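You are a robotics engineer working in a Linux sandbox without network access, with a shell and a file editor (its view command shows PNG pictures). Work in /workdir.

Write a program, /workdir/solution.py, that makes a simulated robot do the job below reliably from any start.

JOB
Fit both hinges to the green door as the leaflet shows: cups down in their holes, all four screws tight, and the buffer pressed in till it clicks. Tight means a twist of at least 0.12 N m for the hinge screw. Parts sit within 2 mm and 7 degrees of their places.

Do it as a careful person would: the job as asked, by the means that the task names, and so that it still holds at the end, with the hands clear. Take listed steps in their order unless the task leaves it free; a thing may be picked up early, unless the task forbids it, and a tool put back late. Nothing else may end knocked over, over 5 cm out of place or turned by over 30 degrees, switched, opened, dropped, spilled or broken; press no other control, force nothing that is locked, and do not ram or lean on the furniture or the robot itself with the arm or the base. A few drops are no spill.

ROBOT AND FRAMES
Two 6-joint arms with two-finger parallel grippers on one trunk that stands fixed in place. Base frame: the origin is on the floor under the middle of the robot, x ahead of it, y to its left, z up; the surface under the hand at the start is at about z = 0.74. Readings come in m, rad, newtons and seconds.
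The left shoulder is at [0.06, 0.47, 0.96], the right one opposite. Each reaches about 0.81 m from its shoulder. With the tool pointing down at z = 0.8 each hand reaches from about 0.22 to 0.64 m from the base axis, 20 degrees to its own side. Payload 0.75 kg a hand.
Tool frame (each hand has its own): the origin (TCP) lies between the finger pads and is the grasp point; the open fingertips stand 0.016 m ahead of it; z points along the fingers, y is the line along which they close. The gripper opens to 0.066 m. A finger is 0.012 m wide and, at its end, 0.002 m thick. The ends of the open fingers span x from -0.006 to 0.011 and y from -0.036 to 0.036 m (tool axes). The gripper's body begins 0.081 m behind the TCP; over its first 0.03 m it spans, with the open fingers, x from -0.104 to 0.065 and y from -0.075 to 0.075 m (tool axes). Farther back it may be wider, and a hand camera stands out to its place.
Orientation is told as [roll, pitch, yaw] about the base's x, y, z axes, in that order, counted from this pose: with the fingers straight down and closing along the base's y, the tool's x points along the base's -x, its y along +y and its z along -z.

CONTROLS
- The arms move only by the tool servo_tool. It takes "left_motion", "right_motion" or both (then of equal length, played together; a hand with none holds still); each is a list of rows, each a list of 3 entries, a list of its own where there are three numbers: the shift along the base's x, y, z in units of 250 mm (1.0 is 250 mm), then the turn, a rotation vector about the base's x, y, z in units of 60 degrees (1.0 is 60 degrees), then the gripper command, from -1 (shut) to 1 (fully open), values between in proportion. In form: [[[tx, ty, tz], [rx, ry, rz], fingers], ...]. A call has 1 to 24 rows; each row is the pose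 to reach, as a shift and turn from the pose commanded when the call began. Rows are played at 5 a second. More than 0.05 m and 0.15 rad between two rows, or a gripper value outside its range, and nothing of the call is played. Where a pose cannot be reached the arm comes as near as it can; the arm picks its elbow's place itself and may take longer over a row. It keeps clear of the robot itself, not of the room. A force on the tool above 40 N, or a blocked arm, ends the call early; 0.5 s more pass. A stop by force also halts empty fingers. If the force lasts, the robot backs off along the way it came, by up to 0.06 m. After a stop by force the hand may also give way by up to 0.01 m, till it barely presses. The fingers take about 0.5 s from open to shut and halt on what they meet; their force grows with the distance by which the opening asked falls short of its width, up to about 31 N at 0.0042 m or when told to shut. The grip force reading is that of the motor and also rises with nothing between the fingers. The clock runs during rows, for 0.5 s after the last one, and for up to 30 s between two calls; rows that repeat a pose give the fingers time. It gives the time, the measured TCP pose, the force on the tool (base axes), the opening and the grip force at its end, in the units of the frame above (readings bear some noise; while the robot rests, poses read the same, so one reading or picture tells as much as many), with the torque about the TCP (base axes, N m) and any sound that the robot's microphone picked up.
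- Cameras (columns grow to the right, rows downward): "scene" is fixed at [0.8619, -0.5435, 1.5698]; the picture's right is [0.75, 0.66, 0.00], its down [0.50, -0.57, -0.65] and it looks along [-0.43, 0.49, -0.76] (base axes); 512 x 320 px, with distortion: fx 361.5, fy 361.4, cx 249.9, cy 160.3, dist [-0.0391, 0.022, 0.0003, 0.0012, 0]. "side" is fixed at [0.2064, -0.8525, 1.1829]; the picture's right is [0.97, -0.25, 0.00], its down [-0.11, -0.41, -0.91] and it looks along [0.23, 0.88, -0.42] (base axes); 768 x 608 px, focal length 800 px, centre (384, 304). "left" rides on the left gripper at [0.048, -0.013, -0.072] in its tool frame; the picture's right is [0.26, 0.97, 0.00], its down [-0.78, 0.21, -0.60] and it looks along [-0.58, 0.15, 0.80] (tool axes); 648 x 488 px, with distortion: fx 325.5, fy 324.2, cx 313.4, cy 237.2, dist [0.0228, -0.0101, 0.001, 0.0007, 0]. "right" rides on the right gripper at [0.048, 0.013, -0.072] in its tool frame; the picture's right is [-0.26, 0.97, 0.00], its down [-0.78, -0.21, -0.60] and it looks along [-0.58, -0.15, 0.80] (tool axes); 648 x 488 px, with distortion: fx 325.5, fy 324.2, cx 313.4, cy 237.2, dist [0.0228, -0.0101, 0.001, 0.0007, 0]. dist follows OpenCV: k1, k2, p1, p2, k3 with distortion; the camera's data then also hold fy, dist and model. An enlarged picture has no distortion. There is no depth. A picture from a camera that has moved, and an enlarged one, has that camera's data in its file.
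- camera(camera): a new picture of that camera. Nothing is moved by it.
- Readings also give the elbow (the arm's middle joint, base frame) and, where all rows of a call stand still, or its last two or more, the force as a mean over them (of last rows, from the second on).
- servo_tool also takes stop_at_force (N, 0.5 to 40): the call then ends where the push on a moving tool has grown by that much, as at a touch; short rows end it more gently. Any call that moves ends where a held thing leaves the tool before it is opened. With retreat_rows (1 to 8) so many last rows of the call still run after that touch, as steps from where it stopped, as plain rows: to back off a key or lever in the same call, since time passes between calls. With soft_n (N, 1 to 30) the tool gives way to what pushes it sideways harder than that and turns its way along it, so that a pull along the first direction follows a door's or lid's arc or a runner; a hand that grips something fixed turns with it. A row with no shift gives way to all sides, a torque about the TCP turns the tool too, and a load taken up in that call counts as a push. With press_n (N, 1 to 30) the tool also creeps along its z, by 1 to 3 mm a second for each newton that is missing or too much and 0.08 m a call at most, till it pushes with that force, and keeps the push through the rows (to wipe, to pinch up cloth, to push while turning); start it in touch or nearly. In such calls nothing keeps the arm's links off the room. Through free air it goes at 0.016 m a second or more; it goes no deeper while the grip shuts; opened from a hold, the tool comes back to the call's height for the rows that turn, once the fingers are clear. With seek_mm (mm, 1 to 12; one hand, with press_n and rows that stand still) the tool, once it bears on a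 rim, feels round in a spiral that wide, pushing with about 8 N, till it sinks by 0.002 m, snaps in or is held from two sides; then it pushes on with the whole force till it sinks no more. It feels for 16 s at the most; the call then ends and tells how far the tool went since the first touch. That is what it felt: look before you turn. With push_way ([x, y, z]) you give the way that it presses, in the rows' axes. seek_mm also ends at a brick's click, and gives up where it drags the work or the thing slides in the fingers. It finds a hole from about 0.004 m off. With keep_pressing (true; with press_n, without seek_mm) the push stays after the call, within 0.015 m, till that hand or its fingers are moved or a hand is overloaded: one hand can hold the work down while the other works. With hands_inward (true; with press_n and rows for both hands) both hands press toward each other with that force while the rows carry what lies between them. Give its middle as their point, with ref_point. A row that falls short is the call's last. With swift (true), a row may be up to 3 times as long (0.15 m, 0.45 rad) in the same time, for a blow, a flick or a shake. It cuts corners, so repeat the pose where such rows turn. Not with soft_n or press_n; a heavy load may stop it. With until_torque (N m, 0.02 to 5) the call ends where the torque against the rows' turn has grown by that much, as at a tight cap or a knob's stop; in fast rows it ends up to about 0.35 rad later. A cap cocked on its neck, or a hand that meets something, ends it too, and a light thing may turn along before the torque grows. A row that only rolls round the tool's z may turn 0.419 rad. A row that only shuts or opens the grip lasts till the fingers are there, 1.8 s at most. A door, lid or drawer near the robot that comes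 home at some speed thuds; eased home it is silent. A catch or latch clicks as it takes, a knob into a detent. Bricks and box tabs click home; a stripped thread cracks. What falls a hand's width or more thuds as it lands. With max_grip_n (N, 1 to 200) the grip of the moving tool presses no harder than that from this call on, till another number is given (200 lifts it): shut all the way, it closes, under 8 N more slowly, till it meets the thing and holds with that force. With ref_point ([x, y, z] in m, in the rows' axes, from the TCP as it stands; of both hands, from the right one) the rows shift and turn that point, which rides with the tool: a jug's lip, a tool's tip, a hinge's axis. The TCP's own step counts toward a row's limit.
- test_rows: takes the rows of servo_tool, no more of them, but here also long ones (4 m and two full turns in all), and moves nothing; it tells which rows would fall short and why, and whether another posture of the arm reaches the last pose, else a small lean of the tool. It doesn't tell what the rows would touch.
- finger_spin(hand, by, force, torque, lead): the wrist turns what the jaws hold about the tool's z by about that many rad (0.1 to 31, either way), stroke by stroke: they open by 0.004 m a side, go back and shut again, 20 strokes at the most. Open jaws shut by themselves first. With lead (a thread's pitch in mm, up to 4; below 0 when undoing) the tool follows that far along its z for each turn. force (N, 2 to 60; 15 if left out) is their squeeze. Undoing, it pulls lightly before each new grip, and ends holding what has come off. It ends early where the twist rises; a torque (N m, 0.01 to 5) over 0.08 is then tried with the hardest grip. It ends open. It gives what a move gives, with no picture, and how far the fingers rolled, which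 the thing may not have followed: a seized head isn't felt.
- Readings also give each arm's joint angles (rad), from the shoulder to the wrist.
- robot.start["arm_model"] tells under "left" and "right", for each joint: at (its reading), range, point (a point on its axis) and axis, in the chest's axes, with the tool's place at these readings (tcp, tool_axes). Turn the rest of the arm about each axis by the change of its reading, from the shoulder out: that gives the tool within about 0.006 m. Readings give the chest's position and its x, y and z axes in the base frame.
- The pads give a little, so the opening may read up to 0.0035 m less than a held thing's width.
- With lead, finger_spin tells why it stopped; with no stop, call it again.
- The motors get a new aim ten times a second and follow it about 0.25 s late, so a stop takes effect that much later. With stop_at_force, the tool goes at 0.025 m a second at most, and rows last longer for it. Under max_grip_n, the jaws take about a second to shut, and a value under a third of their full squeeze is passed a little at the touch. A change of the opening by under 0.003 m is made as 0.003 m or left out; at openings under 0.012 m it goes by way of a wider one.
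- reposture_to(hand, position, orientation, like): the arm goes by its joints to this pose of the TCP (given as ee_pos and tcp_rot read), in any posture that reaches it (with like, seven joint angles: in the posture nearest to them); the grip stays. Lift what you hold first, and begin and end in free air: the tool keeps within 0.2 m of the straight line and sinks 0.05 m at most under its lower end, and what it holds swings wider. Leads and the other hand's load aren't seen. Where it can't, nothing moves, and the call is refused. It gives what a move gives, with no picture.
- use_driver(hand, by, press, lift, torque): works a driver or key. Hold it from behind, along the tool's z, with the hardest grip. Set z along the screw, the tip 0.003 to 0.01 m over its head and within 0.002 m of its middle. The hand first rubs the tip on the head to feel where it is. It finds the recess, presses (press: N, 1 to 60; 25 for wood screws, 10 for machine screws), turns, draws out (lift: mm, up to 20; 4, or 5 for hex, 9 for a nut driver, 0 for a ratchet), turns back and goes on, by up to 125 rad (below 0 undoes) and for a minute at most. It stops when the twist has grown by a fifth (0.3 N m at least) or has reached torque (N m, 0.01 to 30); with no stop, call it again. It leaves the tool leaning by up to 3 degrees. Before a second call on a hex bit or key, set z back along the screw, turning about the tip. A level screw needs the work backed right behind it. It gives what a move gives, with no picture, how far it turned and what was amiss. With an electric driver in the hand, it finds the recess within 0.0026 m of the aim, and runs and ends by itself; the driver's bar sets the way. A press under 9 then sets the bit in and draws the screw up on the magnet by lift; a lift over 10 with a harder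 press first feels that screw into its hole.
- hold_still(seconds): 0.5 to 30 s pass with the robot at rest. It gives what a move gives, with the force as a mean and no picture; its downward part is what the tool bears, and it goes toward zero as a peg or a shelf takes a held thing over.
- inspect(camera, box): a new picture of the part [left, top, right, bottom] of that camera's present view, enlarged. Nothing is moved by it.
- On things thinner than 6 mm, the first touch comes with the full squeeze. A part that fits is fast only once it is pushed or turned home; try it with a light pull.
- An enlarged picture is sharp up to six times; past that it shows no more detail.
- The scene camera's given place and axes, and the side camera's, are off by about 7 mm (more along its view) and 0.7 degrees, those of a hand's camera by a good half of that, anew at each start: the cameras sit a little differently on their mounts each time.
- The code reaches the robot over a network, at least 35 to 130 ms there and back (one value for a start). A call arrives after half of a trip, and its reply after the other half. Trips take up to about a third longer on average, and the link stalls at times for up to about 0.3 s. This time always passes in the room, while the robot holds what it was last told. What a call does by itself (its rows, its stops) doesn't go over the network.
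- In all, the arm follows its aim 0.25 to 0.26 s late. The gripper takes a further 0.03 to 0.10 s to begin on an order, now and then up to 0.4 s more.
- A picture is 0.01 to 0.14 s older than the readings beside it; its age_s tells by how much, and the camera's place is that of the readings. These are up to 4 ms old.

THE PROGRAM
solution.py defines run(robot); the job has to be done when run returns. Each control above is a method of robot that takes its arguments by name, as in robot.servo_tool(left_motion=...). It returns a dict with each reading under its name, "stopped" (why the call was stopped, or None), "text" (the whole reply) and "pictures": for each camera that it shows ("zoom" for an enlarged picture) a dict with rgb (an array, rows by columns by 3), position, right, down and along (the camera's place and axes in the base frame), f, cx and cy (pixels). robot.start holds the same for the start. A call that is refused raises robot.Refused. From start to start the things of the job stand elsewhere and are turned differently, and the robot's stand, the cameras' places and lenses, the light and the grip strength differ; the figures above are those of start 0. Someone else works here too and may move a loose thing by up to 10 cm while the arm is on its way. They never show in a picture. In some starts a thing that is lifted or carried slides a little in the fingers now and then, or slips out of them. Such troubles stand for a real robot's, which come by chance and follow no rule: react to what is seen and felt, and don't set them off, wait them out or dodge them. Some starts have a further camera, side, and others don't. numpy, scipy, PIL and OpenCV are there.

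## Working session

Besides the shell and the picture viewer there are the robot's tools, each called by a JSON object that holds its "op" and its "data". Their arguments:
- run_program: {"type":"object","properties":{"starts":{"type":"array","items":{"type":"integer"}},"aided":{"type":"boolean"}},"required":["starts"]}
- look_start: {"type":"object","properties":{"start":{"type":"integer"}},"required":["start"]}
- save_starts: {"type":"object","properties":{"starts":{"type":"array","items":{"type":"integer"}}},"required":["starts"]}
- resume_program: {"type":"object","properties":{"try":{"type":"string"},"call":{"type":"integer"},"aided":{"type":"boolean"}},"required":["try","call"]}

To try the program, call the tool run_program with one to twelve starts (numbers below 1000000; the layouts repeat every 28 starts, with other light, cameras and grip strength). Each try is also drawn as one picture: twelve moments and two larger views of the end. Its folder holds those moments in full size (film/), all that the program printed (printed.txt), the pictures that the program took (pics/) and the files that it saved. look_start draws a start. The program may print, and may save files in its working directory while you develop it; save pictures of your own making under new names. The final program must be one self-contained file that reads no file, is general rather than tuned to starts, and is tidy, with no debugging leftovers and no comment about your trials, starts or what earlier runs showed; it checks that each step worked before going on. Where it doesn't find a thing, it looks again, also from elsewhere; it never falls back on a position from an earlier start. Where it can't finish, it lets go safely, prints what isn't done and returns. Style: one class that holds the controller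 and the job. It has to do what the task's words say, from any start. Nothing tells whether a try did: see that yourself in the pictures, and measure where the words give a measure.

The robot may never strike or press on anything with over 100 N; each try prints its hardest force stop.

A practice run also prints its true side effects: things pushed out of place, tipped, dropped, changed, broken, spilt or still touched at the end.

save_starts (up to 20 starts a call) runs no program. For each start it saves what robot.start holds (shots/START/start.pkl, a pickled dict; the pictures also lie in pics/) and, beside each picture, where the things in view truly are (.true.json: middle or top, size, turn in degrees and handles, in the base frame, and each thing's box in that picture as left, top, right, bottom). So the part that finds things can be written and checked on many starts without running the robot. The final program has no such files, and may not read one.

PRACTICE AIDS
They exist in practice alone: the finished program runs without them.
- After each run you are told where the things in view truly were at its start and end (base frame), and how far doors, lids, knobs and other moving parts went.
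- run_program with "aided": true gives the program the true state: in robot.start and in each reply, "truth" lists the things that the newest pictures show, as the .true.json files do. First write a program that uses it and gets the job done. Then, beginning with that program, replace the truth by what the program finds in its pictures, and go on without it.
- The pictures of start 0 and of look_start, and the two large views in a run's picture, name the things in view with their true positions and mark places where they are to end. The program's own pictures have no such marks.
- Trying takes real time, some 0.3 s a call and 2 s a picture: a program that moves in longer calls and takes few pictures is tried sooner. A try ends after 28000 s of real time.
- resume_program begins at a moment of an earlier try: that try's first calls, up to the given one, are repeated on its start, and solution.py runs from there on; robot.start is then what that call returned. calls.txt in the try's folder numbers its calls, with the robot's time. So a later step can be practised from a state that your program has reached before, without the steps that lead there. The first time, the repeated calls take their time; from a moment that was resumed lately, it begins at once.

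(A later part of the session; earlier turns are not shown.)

```bash
cd /workdir && ls src dev | head -100 && wc -l src/*.py
```

```text
dev:
__pycache__
arm.py
base.py
calib.py
door1.py
ed.py
edge.py
exp.py
exp_drag.py
exp_drop.py
exp_screws.py
exp_whole.py
fails.sh
fitd.py
fith.py
fk.py
fn.py
fr1.py
hx.py
ins.sh
kin1.py
kin2.py
meas.py
part.sh
plan.py
plot.py
rig.py
see.py
sol.py
steps.sh
sumlog.sh
t1.py
t2.py
t3.py
t4.py
t5.py
t6.py

src:
a_geometry.py
b_shapes.py
c_vision.py
d_motion.py
e_look.py
f_handle.py
g_job.py
   271 src/a_geometry.py
   254 src/b_shapes.py
   281 src/c_vision.py
   261 src/d_motion.py
   458 src/e_look.py
   280 src/f_handle.py
   457 src/g_job.py
  2262 total
```

```bash
cd /workdir && cat src/g_job.py
```

```text
    # ---- the door

    def plan_touch(self, place, way=0 * UP, hook=False):
        """The best way for shut fingertips to come down on a place and go on from there; as a hook, they trail."""
        options = [option for option in touches() if not hook or option.tool[:3, 2] @ way < -0.35 * norm(way)]
        tools = np.array([[shift(place + step) @ option.tool for step in (0 * UP, 0.035 * UP, way)] for option in options])
        boxes = self.obstacles(self.door, *(thing for thing in self.things if thing.kind is BUFFER and thing.seat is not None))
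        joints, cost = map(np.array, zip(*(self.postures(arm, tools, hand_balls(0), boxes) for arm in self.arms)))
        cost += [option.cost for option in options]
        a, k = np.unravel_index(cost.argmin(), cost.shape)
        return Record(cost=cost[a, k], arm=self.arms[a], goal=tools[k, 0], point=options[k].point, above=joints[a, k, 1])

    def touch(self, place, way=0 * UP, hook=False):
        """Bring shut fingertips over a place; returns the arm, its pose at the place and the tool's point."""
        plan = self.plan_touch(place, way, hook)
        if not np.isfinite(plan.cost):
            raise RuntimeError("no fingertip reaches the place to be pressed")
        self.travel(plan.arm, plan.above, 0)
        return plan.arm, plan.goal, plan.point

    def in_the_way(self, way):
        """The things on the table that the door would meet if it were shifted so."""
        pose, half = DOOR.boxes[0]
        return [thing for thing in self.things if not self.on_door(carry(thing.pose, thing.kind.middle)) and any(
            box_distance(carry(thing.pose, thing.kind.points[::5]), shift(way * part) @ self.door.pose @ pose, half).min() < 0.008
            for part in (0.5, 1))]

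    def choose_push(self, misfit):
        """Where and by how much to push the door first, so that one or two pushes leave the least misfit."""
        pushes = [(push, self.door.pose[:3, :3] @ push.way) for push in PUSHES if not self.part_in(shift(push.at))]
        pushes = [(push, way) for push, way in pushes
                  if np.isfinite(self.plan_touch(carry(self.door.pose, push.at), 0.02 * way, push.hook).cost)]
        lengths = np.arange(0, 0.086, 0.005)
        plans = [(8 * max(misfit(a * first + b * second), 0) + a + b + 0.01 * (b > 0) + 0.04 * (push.hook or other.hook), push, a * first)
                 for push, first in pushes for other, second in pushes for a in lengths[2:] for b in lengths if b <= a]
        if not plans:
            raise RuntimeError("no fingertip reaches a place to push the door")
        return min(sorted(plans, key=lambda plan: plan[0])[:60], key=lambda plan: plan[0] + sum(
            0.004 if thing.kind in (SCREW, BUFFER) else 0.04 for thing in self.in_the_way(plan[2])))[1:]

    def slide_door(self, misfit):
        """Push the door, in a hole or at an edge, to where some misfit of its shift is gone."""
        self.prepare(self.door)
        push, way = self.choose_push(misfit)
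        for thing in self.in_the_way(way):
            if thing.kind in (HINGE, SCREW, BUFFER):
                self.clear_away(thing)
        start, place = self.door.pose[:3, 3].copy(), carry(self.door.pose, push.at)
        stroke = way * (1 + (0.004 if push.hook else 0.012) / norm(way))
        arm, goal, point = self.touch(place, stroke, push.hook)
        self.line(arm, shift(0, 0, 0.018) @ goal)
        self.settle(arm, shift(0, 0, 0.018) @ goal, point, tries=2)
        if push.hook and self.fit_door(self.picture(arm, place, 0.09), place):
            goal = shift(carry(self.door.pose, push.at) - place) @ goal
        self.door.lost = True
        if self.dab(arm, goal, point, gain=0)[2] < 0.005 or push.hook:
            self.plough(arm, goal, point, stroke, 8 * push.hook)
            self.move_door(shift(way) @ self.door.pose)
        self.rise(arm, 0.04)
        self.find_door()
        self.drawn += self.door.pose[:3, 3] - start
        if norm(self.door.pose[:3, 3] - start) < 0.3 * norm(way):
            raise RuntimeError("the door does not slide")

    def clear_away(self, thing):
        """Take a small part off the table and lay it on the door."""
        for _ in range(6):
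            self.prepare(thing)
            self.take(thing, np.array([[grip.cost for grip in thing.kind.grips]] * 2))
            if self.holder(thing):
                return self.set_aside(self.holder(thing))
        raise RuntimeError(f"a {thing.kind.name} stays in the door's way")

    def draw_door_near(self):
        self.slide_door(lambda way: overreach(shift(way) @ self.door.pose))

    def stranded(self):
        """The parts that lie ungripped on the far side of the door or behind it, while the door can still come nearer."""
        return [thing for thing in self.things if thing.stranded and self.drawn[0] > 0.015 - OVERHANG
                for x, y, _ in [carry(inv(self.door.pose), thing.pose[:3, 3])] if x > 0.05 and abs(y) < 0.25]

    def draw_door_off(self):
        stranded, wanted = self.stranded(), min(0.045, self.drawn[0] + OVERHANG)
        self.slide_door(lambda way: wanted + way[0])
        for thing in stranded:
            thing.stranded = False

    def push_door_back(self):
        self.slide_door(lambda way: norm(self.drawn + way) - 0.025)

    # ---- hinges

    def seated(self, hinge, cup):
        """Look at a hinge from above; returns whether its cup is down in the hole, and how far it is turned."""
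        place = carry(self.door.pose, cup[:3, 3])
        arm = self.look_from_above(place + 0.01 * UP, (20, 10, 30, 40, 50), but=hinge)
        picture = self.picture(arm, place + 0.015 * UP, 0.13)
        fit = track(picture, HINGE, self.door.pose @ cup, [0.03, 0.03, 0.06, 0.003, 0.003, 0.003], (5, 4, 3, 2, 1, 0.6),
                    others=[(DOOR, self.door.pose @ shift(0, 0, -0.002))])
        self.door.lost = not self.fit_door(picture, place, 1.0, [(HINGE, fit.pose), (RIM, fit.pose)])
        error = untwist(inv(self.door.pose @ cup) @ fit.pose)
        hinge.score, hinge.error = fit.score, error
        hinge.lost = fit.score < HINGE.least or norm(error[:2]) > 0.04 or norm(error[3:5]) > 0.006 or abs(error[5]) > 0.003
        if not hinge.lost:
            self.move_door(shift(*(fit.pose - self.door.pose @ cup)[:2, 3], 0) @ self.door.pose)
            hinge.pose = self.door.pose @ cup @ rz(error[2])
        return not (hinge.lost or self.door.lost), error[2]

    def hinge_fits(self, cup):
        """Whether a hinge is in a hole, with a screw in it or else still square enough to take one."""
        hinge = self.part_in(cup)
        return hinge and (abs(heading(hinge.seat)) < 3 * DEG or any(self.part_in(cup @ shift(eye)) for eye in EYES))

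    def fit_hinge(self, cup):
        """Put a hinge's cup down into its hole, the arm toward the door's edge."""
        hinge = self.part_in(cup) or self.next_part(HINGE, cup)
        arm, pose = self.bring(hinge, lambda: [self.door.pose @ cup], HINGE.lift)
        self.sight_door(arm, pose[:3, 3], CUP_RADIUS)
        if not self.feel_for_cup(arm, cup):
            self.rise(arm, HINGE.lift)
            self.set_aside(arm)
            raise RuntimeError("the cup does not find its hole")
        self.let_go(arm)
        down, turned = self.seated(hinge, cup)
        if not down or abs(turned) > 1.6 * DEG:
            raise RuntimeError("the hinge does not sit right")
        hinge.seat = inv(self.door.pose) @ hinge.pose

    def feel_for_cup(self, arm, cup):
        """Dab the held hinge at a hole and press it down once it sinks in; returns whether it did."""
        first, aligned, top = arm.grip.hold, None, 0

        def goal(aside):
            return shift(aside) @ self.door.pose @ cup @ inv(arm.grip.hold), carry(arm.grip.hold, -CUP_DEPTH * UP)

        self.line(arm, goal(HINGE.lift * UP)[0])
        for aside in search(0.0025, 0.005):
            self.check_hold(arm)
            if angle_between(first, arm.grip.hold) > 20 * DEG or not arm.grip.fine:
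                break
            if aligned is None or angle_between(aligned, arm.grip.hold) > 4 * DEG:
                self.line(arm, goal((CUP_DEPTH + 0.01) * UP)[0])
                self.settle(arm, *goal((CUP_DEPTH + 0.005) * UP))
                aligned = arm.grip.hold
            tool, point = goal(aside + CUP_DEPTH * UP)
            if self.dab(arm, tool, point, deep=0.007)[2] < top - 0.0008:      # the cup's chamfer may have caught
                self.press_on(arm, 0.008)
            miss = offset(tool, self.tool(arm), point)[:3]
            top = max(top, miss[2])
            if miss[2] < -0.005:
                self.push(arm, *goal((aside + miss) * LEVEL), 8)
                return True
        return False

    # ---- screws and buffer

    def close_up(self, arm, hole):
        """A picture of a hole and of all the flange that lies on it."""
        cup = min((cup[:3, 3] for cup in CUPS + [BUFFER_HOLE]), key=lambda middle: norm(middle - hole[:3, 3]))
        return self.picture(arm, carry(self.door.pose, 0.3 * hole[:3, 3] + 0.7 * cup) + 0.008 * UP, 0.075)

    def tip_over(self, arm, hole, level=None):
        """Where the held thing's tip is from a hole, by one picture of both; None if the tip is not seen.

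        A slanting view cannot tell near from high, so either the door's level is given or the tip rests on the door.
        """
        picture = self.close_up(arm, hole)
        seen = self.check_hold(arm, picture)
        tip, sight = (picture.tool @ arm.grip.hold)[:3, 3], (self.door.pose @ hole - picture.pose)[:3, 3]
        level = np.clip(tip[2], TABLE + BOARD - 0.004, TABLE + BOARD + 0.004) if level is None else level
        self.move_door(shift(sight * (level - self.door.pose[2, 3]) / sight[2]) @ self.door.pose)
        place = carry(self.door.pose, hole[:3, 3])
        hides_hole = arm.held.kind is BUFFER and norm(tip - place) < 0.012
        found = any(self.fit_door(picture, place, loose, level=level) for loose in (0.5, 2.0)[:2 - hides_hole])
        self.door.lost = not (found or hides_hole)
        return tip - carry(self.door.pose, hole[:3, 3]) if seen else None

    def eye_over(self, hole):
        """Where the hinge's eye is from the pilot hole under it; zero for a hole without one."""
        eyes = [carry(thing.pose, eye) - carry(self.door.pose, hole[:3, 3])
                for thing in self.things if thing.kind is HINGE and thing.seat is not None for eye in EYES]
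        return next((eye * LEVEL for eye in eyes if norm(eye) < 0.015), 0 * UP)

    def stand(self, kind, hole):
        """Stand a screw or the buffer upright in the mouth of its hole."""
        thing = self.next_part(kind, hole)
        arm, pose = self.bring(thing, lambda: rolled(self.door.pose @ hole), kind.lift)
        seat = inv(self.door.pose) @ pose
        self.sight_door(arm, pose[:3, 3], 0.012)
        try:
            entered = self.feel_for_mouth(arm, hole, seat)
        finally:
            if not arm.held:
                thing.seat = hole
        if not entered:
            self.rise(arm, kind.lift)
            self.set_aside(arm)
            raise RuntimeError(f"the {kind.name} does not find its hole")
        self.let_go(arm)
        thing.seat = hole
        thing.lost = not self.stands(arm, thing)

    def feel_for_mouth(self, arm, hole, seat):
        """Dab the held thing's tip at a hole; returns whether it is seen to have entered."""
        def goal(aside):
            return shift(aside) @ self.door.pose @ seat @ inv(arm.grip.hold), arm.grip.hold[:3, 3]

        kind, bare = arm.held.kind, -0.019 * np.sign(hole[0, 3]) * self.door.pose[:3, 0]
        self.line(arm, goal(bare + 0.012 * UP)[0])
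        self.settle(arm, *goal(bare + 0.006 * UP), tries=2)
        self.dab(arm, *goal(bare), deep=0.003)
        self.tip_over(arm, hole)
        level, aligned, unseen_tips = self.door.pose[2, 3], None, 0
        for aside in search(0.001, 0.002):
            pivoted = 0 if aligned is None else angle_between(aligned, arm.grip.hold)
            if aligned is None or 5 * DEG < pivoted < 20 * DEG:
                self.settle(arm, *goal(0.005 * UP), tries=2)
                self.tip_over(arm, hole, level)
                aligned = arm.grip.hold
            if self.door.lost:
                raise RuntimeError("the hole is not where it was")
            eye = self.eye_over(hole)
            if pivoted > 20 * DEG or unseen_tips > 2 or not arm.grip.fine or norm(eye) > 0.0026:
                break
            self.dab(arm, *goal(0.6 * eye + aside), deep=kind.sink)
            for pressed in (False, True):
                tip, eye = self.tip_over(arm, hole, level), self.eye_over(hole)
                if tip is None or self.door.lost or tip[2] < kind.mouth[0]:
                    unseen_tips += 1
                    break
                inside = tip[2] < kind.mouth[1]
                if inside and norm(eye) < 0.0022 and norm(tip[:2]) < 0.0013 + 2.5 * max(-tip[2], 0):
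                    return True
                if inside or pressed or not arm.grip.fine or norm((tip - eye)[:2]) > 0.0013:
                    break
                self.press_on(arm, tip[2] + kind.sink)
        return False

    def stands(self, arm, thing):
        """See whether a screw or the buffer is upright in its hole, and take note of its pose."""
        kind, place = thing.kind, (self.door.pose @ thing.seat)[:3, 3]
        picture = self.close_up(arm, thing.seat)
        self.fit_door(picture, place)
        mouth = self.door.pose @ thing.seat
        others = [(DOOR, self.door.pose)] + [(other.kind, other.pose) for other in self.things if other.kind is HINGE]
        sunk = thing.pushed or kind is BUFFER
        guesses = [mouth @ shift(0, 0, depth) for depth in ((0, -0.004, -0.008, -0.011) if sunk else (0,))]
        if kind is BUFFER:                                # it hides its hole, so it is the door's best mark there
            guesses = sweep(picture, shaded(kind), guesses[2:3], 0.008) + guesses
        for guess in guesses:
            fit = track(picture, shaded(kind), guess, [0.08, 0.08, 0.001, 0.0008, 0.0008, 0.002 if sunk else 0.0007], (2.5, 1.5, 1, 0.6), guess, others)
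            thing.score, thing.error = fit.score, untwist(inv(mouth) @ fit.pose)
            aside = (fit.pose - mouth)[:3, 3] * LEVEL
            if fit.score > kind.least and fit.pose[2, 2] > 0.96 and norm(aside) < (0.008 if kind is BUFFER else 0.0025):
                self.move_door(shift(aside) @ self.door.pose)
                thing.pose, thing.lost = fit.pose, False
                return True
        return False

    def look_again(self, thing):
        """Find out whether a screw or the buffer is still in its hole, and how deep."""
        self.prepare(self.door)
        place = (self.door.pose @ thing.seat)[:3, 3]
        for chance in (0, 2):
            arm = self.look_from_above(place + 0.008 * UP, (50, 40, 60), chance=chance, but=thing)
            if self.stands(arm, thing):
                return
        thing.seat = None

    def aim_bit(self, arm, screw):
        """See the driver's bit and the screw's head in one picture."""
        picture = self.picture(arm, carry(screw.pose, RECESS), 0.06)
        driver = picture.tool @ arm.grip.hold
        fit = track(picture, BIT, driver, [0.006, 0.008, 0.005, 0.0005, 0.0003, 0.0005], (2, 1.3, 0.8, 0.5),
                    picture.tool @ shift(arm.grip.point))
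        self.driver.score = fit.score
        if fit.score > 0.4:
            arm.grip.hold = inv(picture.tool) @ fit.pose
        fit = max((track(picture, SCREW, pose, [0.04, 0.04, 0.001, 0.003, 0.003, 0.0003], (2.5, 1.5, 1, 0.6),
                         shift(carry(pose, RECESS)), [(DRIVER, picture.tool @ arm.grip.hold)])
                   for pose in [screw.pose] + sweep(picture, SCREW, [screw.pose], 0.012)), key=lambda fit: fit.score)
        screw.score = fit.score
        if fit.score < 0.4:                               # the driver's bar may hide the head, but not the hinge
            return self.fit_door(picture, screw.pose[:3, 3])
        self.move_door(shift(*(fit.pose - screw.pose)[:2, 3], 0) @ self.door.pose)
        screw.pose = fit.pose
        return True

    def drive(self, hole):
        """Run a standing screw in with the electric driver until it is tight."""
        screw = self.part_in(hole)
        arm, pose = self.bring(self.driver, lambda: rolled(shift(carry(screw.pose, RECESS) - 0.006 * UP)), DRAW)

        def goal(height):
            return shift(carry(screw.pose, RECESS) + height * UP) @ rz(heading(pose)) @ inv(arm.grip.hold), arm.grip.hold[:3, 3]

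        self.line(arm, goal(0.025)[0])
        for height in (0.018, 0.009):
            self.settle(arm, *goal(height), tries=2)
            if not self.aim_bit(arm, screw) and height > 0.01:
                screw.lost = self.door.lost = True
                raise RuntimeError("the screw is not seen under the bit")
        for _ in range(4):
            miss = self.dab(arm, *goal(0), deep=0.003)
            if miss[2] < 0.0013 and norm(miss[:2]) < 0.002:
                break
        screw.pushed = True
        bottom, still = (self.door.pose @ hole)[2, 3] + TIGHT + RECESS[2], 0
        self.heard.discard("click")
        for force in np.minimum(np.arange(14, 70, 4), 30):
            still = (still + 1) * (self.bear_down(arm, *goal(0), force) < 0.0004)
            if "click" in self.heard or force == 30 and still >= 3:
                break
        left = carry(self.tool(arm), arm.grip.hold[:3, 3])[2] - bottom
        screw.pose = self.door.pose @ hole @ shift(0, 0, TIGHT + max(left, 0))
        screw.fast = "click" in self.heard and left < 0.002
        screw.lost = not screw.fast
        self.bear_down(arm, *goal(0), 0)
        self.free_bit(arm)
        if not screw.fast:
            raise RuntimeError("the screw has not gone down")

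    def free_bit(self, arm):
        """Draw the bit out of a screw's head; it is turned a little to and fro, lest the last twist hold it there."""
        here, point = self.tool(arm), arm.grip.hold[:3, 3]
        tip = carry(here, point)
        for tried, angle in enumerate((1.5, 3, 0, 4.5, -1.5, 6, -3)):
            self.push(arm, shift(tip) @ rz(angle * DEG) @ shift(-tip) @ here, point, -20 - 2 * tried)
            if carry(self.tool(arm), point)[2] > tip[2] + 0.007:
                return self.rise(arm, DRAW - 0.01)
        raise RuntimeError("the bit sticks in the screw")

    def press_buffer(self):
        """Press the standing buffer home with the shut fingertips."""
        buffer = self.part_in(BUFFER_HOLE)
        self.prepare(buffer)
        arm, goal, point = self.touch(carry(buffer.pose, BUFFER_TOP))
        self.settle(arm, shift(0, 0, 0.006) @ goal, point)
        self.dab(arm, goal, point, deep=0.002)
        with suppress(RuntimeError):                      # the hardest push may end in a stop by force
            for force in range(12, 73, 5):
                if "snap" not in self.heard:
                    self.bear_down(arm, goal, point, force)
        buffer.left = carry(self.tool(arm), point)[2] - self.door.pose[2, 3] - HOME - BUFFER_TOP[2]
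        self.bear_down(arm, goal, point, 0)
        self.rise(arm, 0.03)
        buffer.fast = "snap" in self.heard
        buffer.lost = not buffer.fast
        if not buffer.fast:
            raise RuntimeError("the buffer has not clicked in")

    # ---- the driver's block

    def stow_driver(self):
        """Put the driver back into its block."""
        arm, pose = self.bring(self.driver, lambda: rolled(self.block.pose, both_ways(0, 6, 12, 18)), DRAW)
        mouth, seat = carry(self.block.pose, MOUTH), inv(self.block.pose) @ pose
        picture = self.picture(arm, mouth, 0.12)
        fit = track(picture, BLOCK_ALONE, self.block.pose, [1e-4, 1e-4, 0.03, 0.004, 0.004, 0.0006], (8, 5, 3, 1.5, 0.8),
                    shift(mouth), [(DRIVER, picture.tool @ arm.grip.hold)])
        self.block.score = fit.score
        if fit.count > 15:
            self.block.pose = fit.pose
        goal, point = self.block.pose @ seat @ inv(arm.grip.hold), arm.grip.hold[:3, 3]
        self.settle(arm, shift(MOUTH + 0.007 * UP) @ goal, point, tries=2)
        for aside in search(0.003, 0.006):
            miss = self.dab(arm, shift(aside + MOUTH) @ goal, point, deep=0.008)
            if miss[2] < -0.005:
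                break
        else:
            self.rise(arm, 0.02)
            raise RuntimeError("the bit does not find the hole in the block")
        with suppress(RuntimeError):                      # where the shaft binds, it slides down once it is let go
            self.line(arm, shift(aside + 0.004 * UP) @ goal, 0.008)
            self.push(arm, shift(aside) @ goal, point, 4)
        if arm.held:
            self.let_go(arm)
        self.driver.pose = shift(self.block.pose[:3, 3]) @ rz(heading(pose))
        self.look_at(arm, self.driver)
        if not self.stowed():
            raise RuntimeError("the driver does not stand in its block")

    def stowed(self):
        return self.in_block(self.driver) and not (self.driver.lost or self.holder(self.driver))

    # ---- the whole job

    def next_part(self, kind, seat):
        """The loose part of a kind that is to go to a seat: the one in hand, or else the nearest easy one."""
        place = (self.door.pose @ seat)[:3, 3]
        return min((thing for thing in self.things if thing.kind is kind and thing.seat is None),
                   key=lambda thing: norm(thing.pose[:3, 3] - place) + 0.1 * thing.misses - 9 * bool(self.holder(thing)))

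    def part_in(self, seat):
        return next((thing for thing in self.things if thing.seat is not None and norm((thing.seat - seat)[:2, 3]) < 0.005), None)

    def pending(self):
        """What is still to be done, in order: each a description, a method and its arguments."""
        if not self.surveyed:
            return [("find the parts and the tools", self.survey)]
        looks = [("find the door", self.find_door)] * self.door.lost
        looks += [(f"see whether a {thing.kind.name} is in its hole", self.look_again, thing)
                  for thing in self.things if thing.lost and thing.seat is not None]
        work = [(f"fit hinge {i + 1}", self.fit_hinge, cup) for i, cup in enumerate(CUPS) if not self.hinge_fits(cup)]
        screws = [self.part_in(pilot) for pilot in PILOTS]
        work += [(f"set screw {i + 1}", self.stand, SCREW, PILOTS[i]) for i in (2, 0, 3, 1) if not screws[i]]
        work += [(f"tighten screw {i + 1}", self.drive, PILOTS[i]) for i in range(4) if not (screws[i] and screws[i].fast)]
        if work and overreach(self.door.pose) > (0.025 if self.part_in(CUPS[0]) else 0.011):
            work.insert(0, ("draw the door within reach", self.draw_door_near))
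        if work and self.stranded():
            work.insert(0, ("draw the door nearer to get at a part", self.draw_door_off))
        if not self.stowed():
            work.append(("put the driver back", self.stow_driver))
        if norm(self.drawn) > 0.04:
            work.append(("shift the door back", self.push_door_back))
        buffer = self.part_in(BUFFER_HOLE)
        if not buffer:
            work.append(("set the buffer", self.stand, BUFFER, BUFFER_HOLE))
        if not (buffer and buffer.fast):
            work.append(("press the buffer in", self.press_buffer))
        return looks + work

    def attempt(self, method, *arguments):
        """Try a step and return whether it worked; if not, say why and get the hands clear."""
        try:
            method(*arguments)
            return True
        except RuntimeError as trouble:
            self.report(trouble)
            for arm in self.arms:
                if not arm.parked:
                    with suppress(RuntimeError):
                        self.rise(arm, DRAW if arm.held is self.driver else 0.03)
            return False

    def report(self, trouble):
        print(trouble)

    def run(self):
        failures, chores = Counter(), (self.stow_driver, self.draw_door_off, self.push_door_back)
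        for _ in range(STEPS):
            steps = [step for step in self.pending() if failures[step[0]] < TRIES or step[1] not in chores]
            if not steps or failures[steps[0][0]] == TRIES:
                break
            failures[steps[0][0]] += not self.attempt(*steps[0][1:])
        if self.surveyed and not self.stowed():
            self.attempt(self.stow_driver)
        for arm in self.arms:
            if arm.held:
                self.attempt(self.set_aside, arm)
            self.attempt(self.park, arm)
        for description, *_ in self.pending():
            print("not done:", description)


def run(robot):
    Fitter(robot).run()
```

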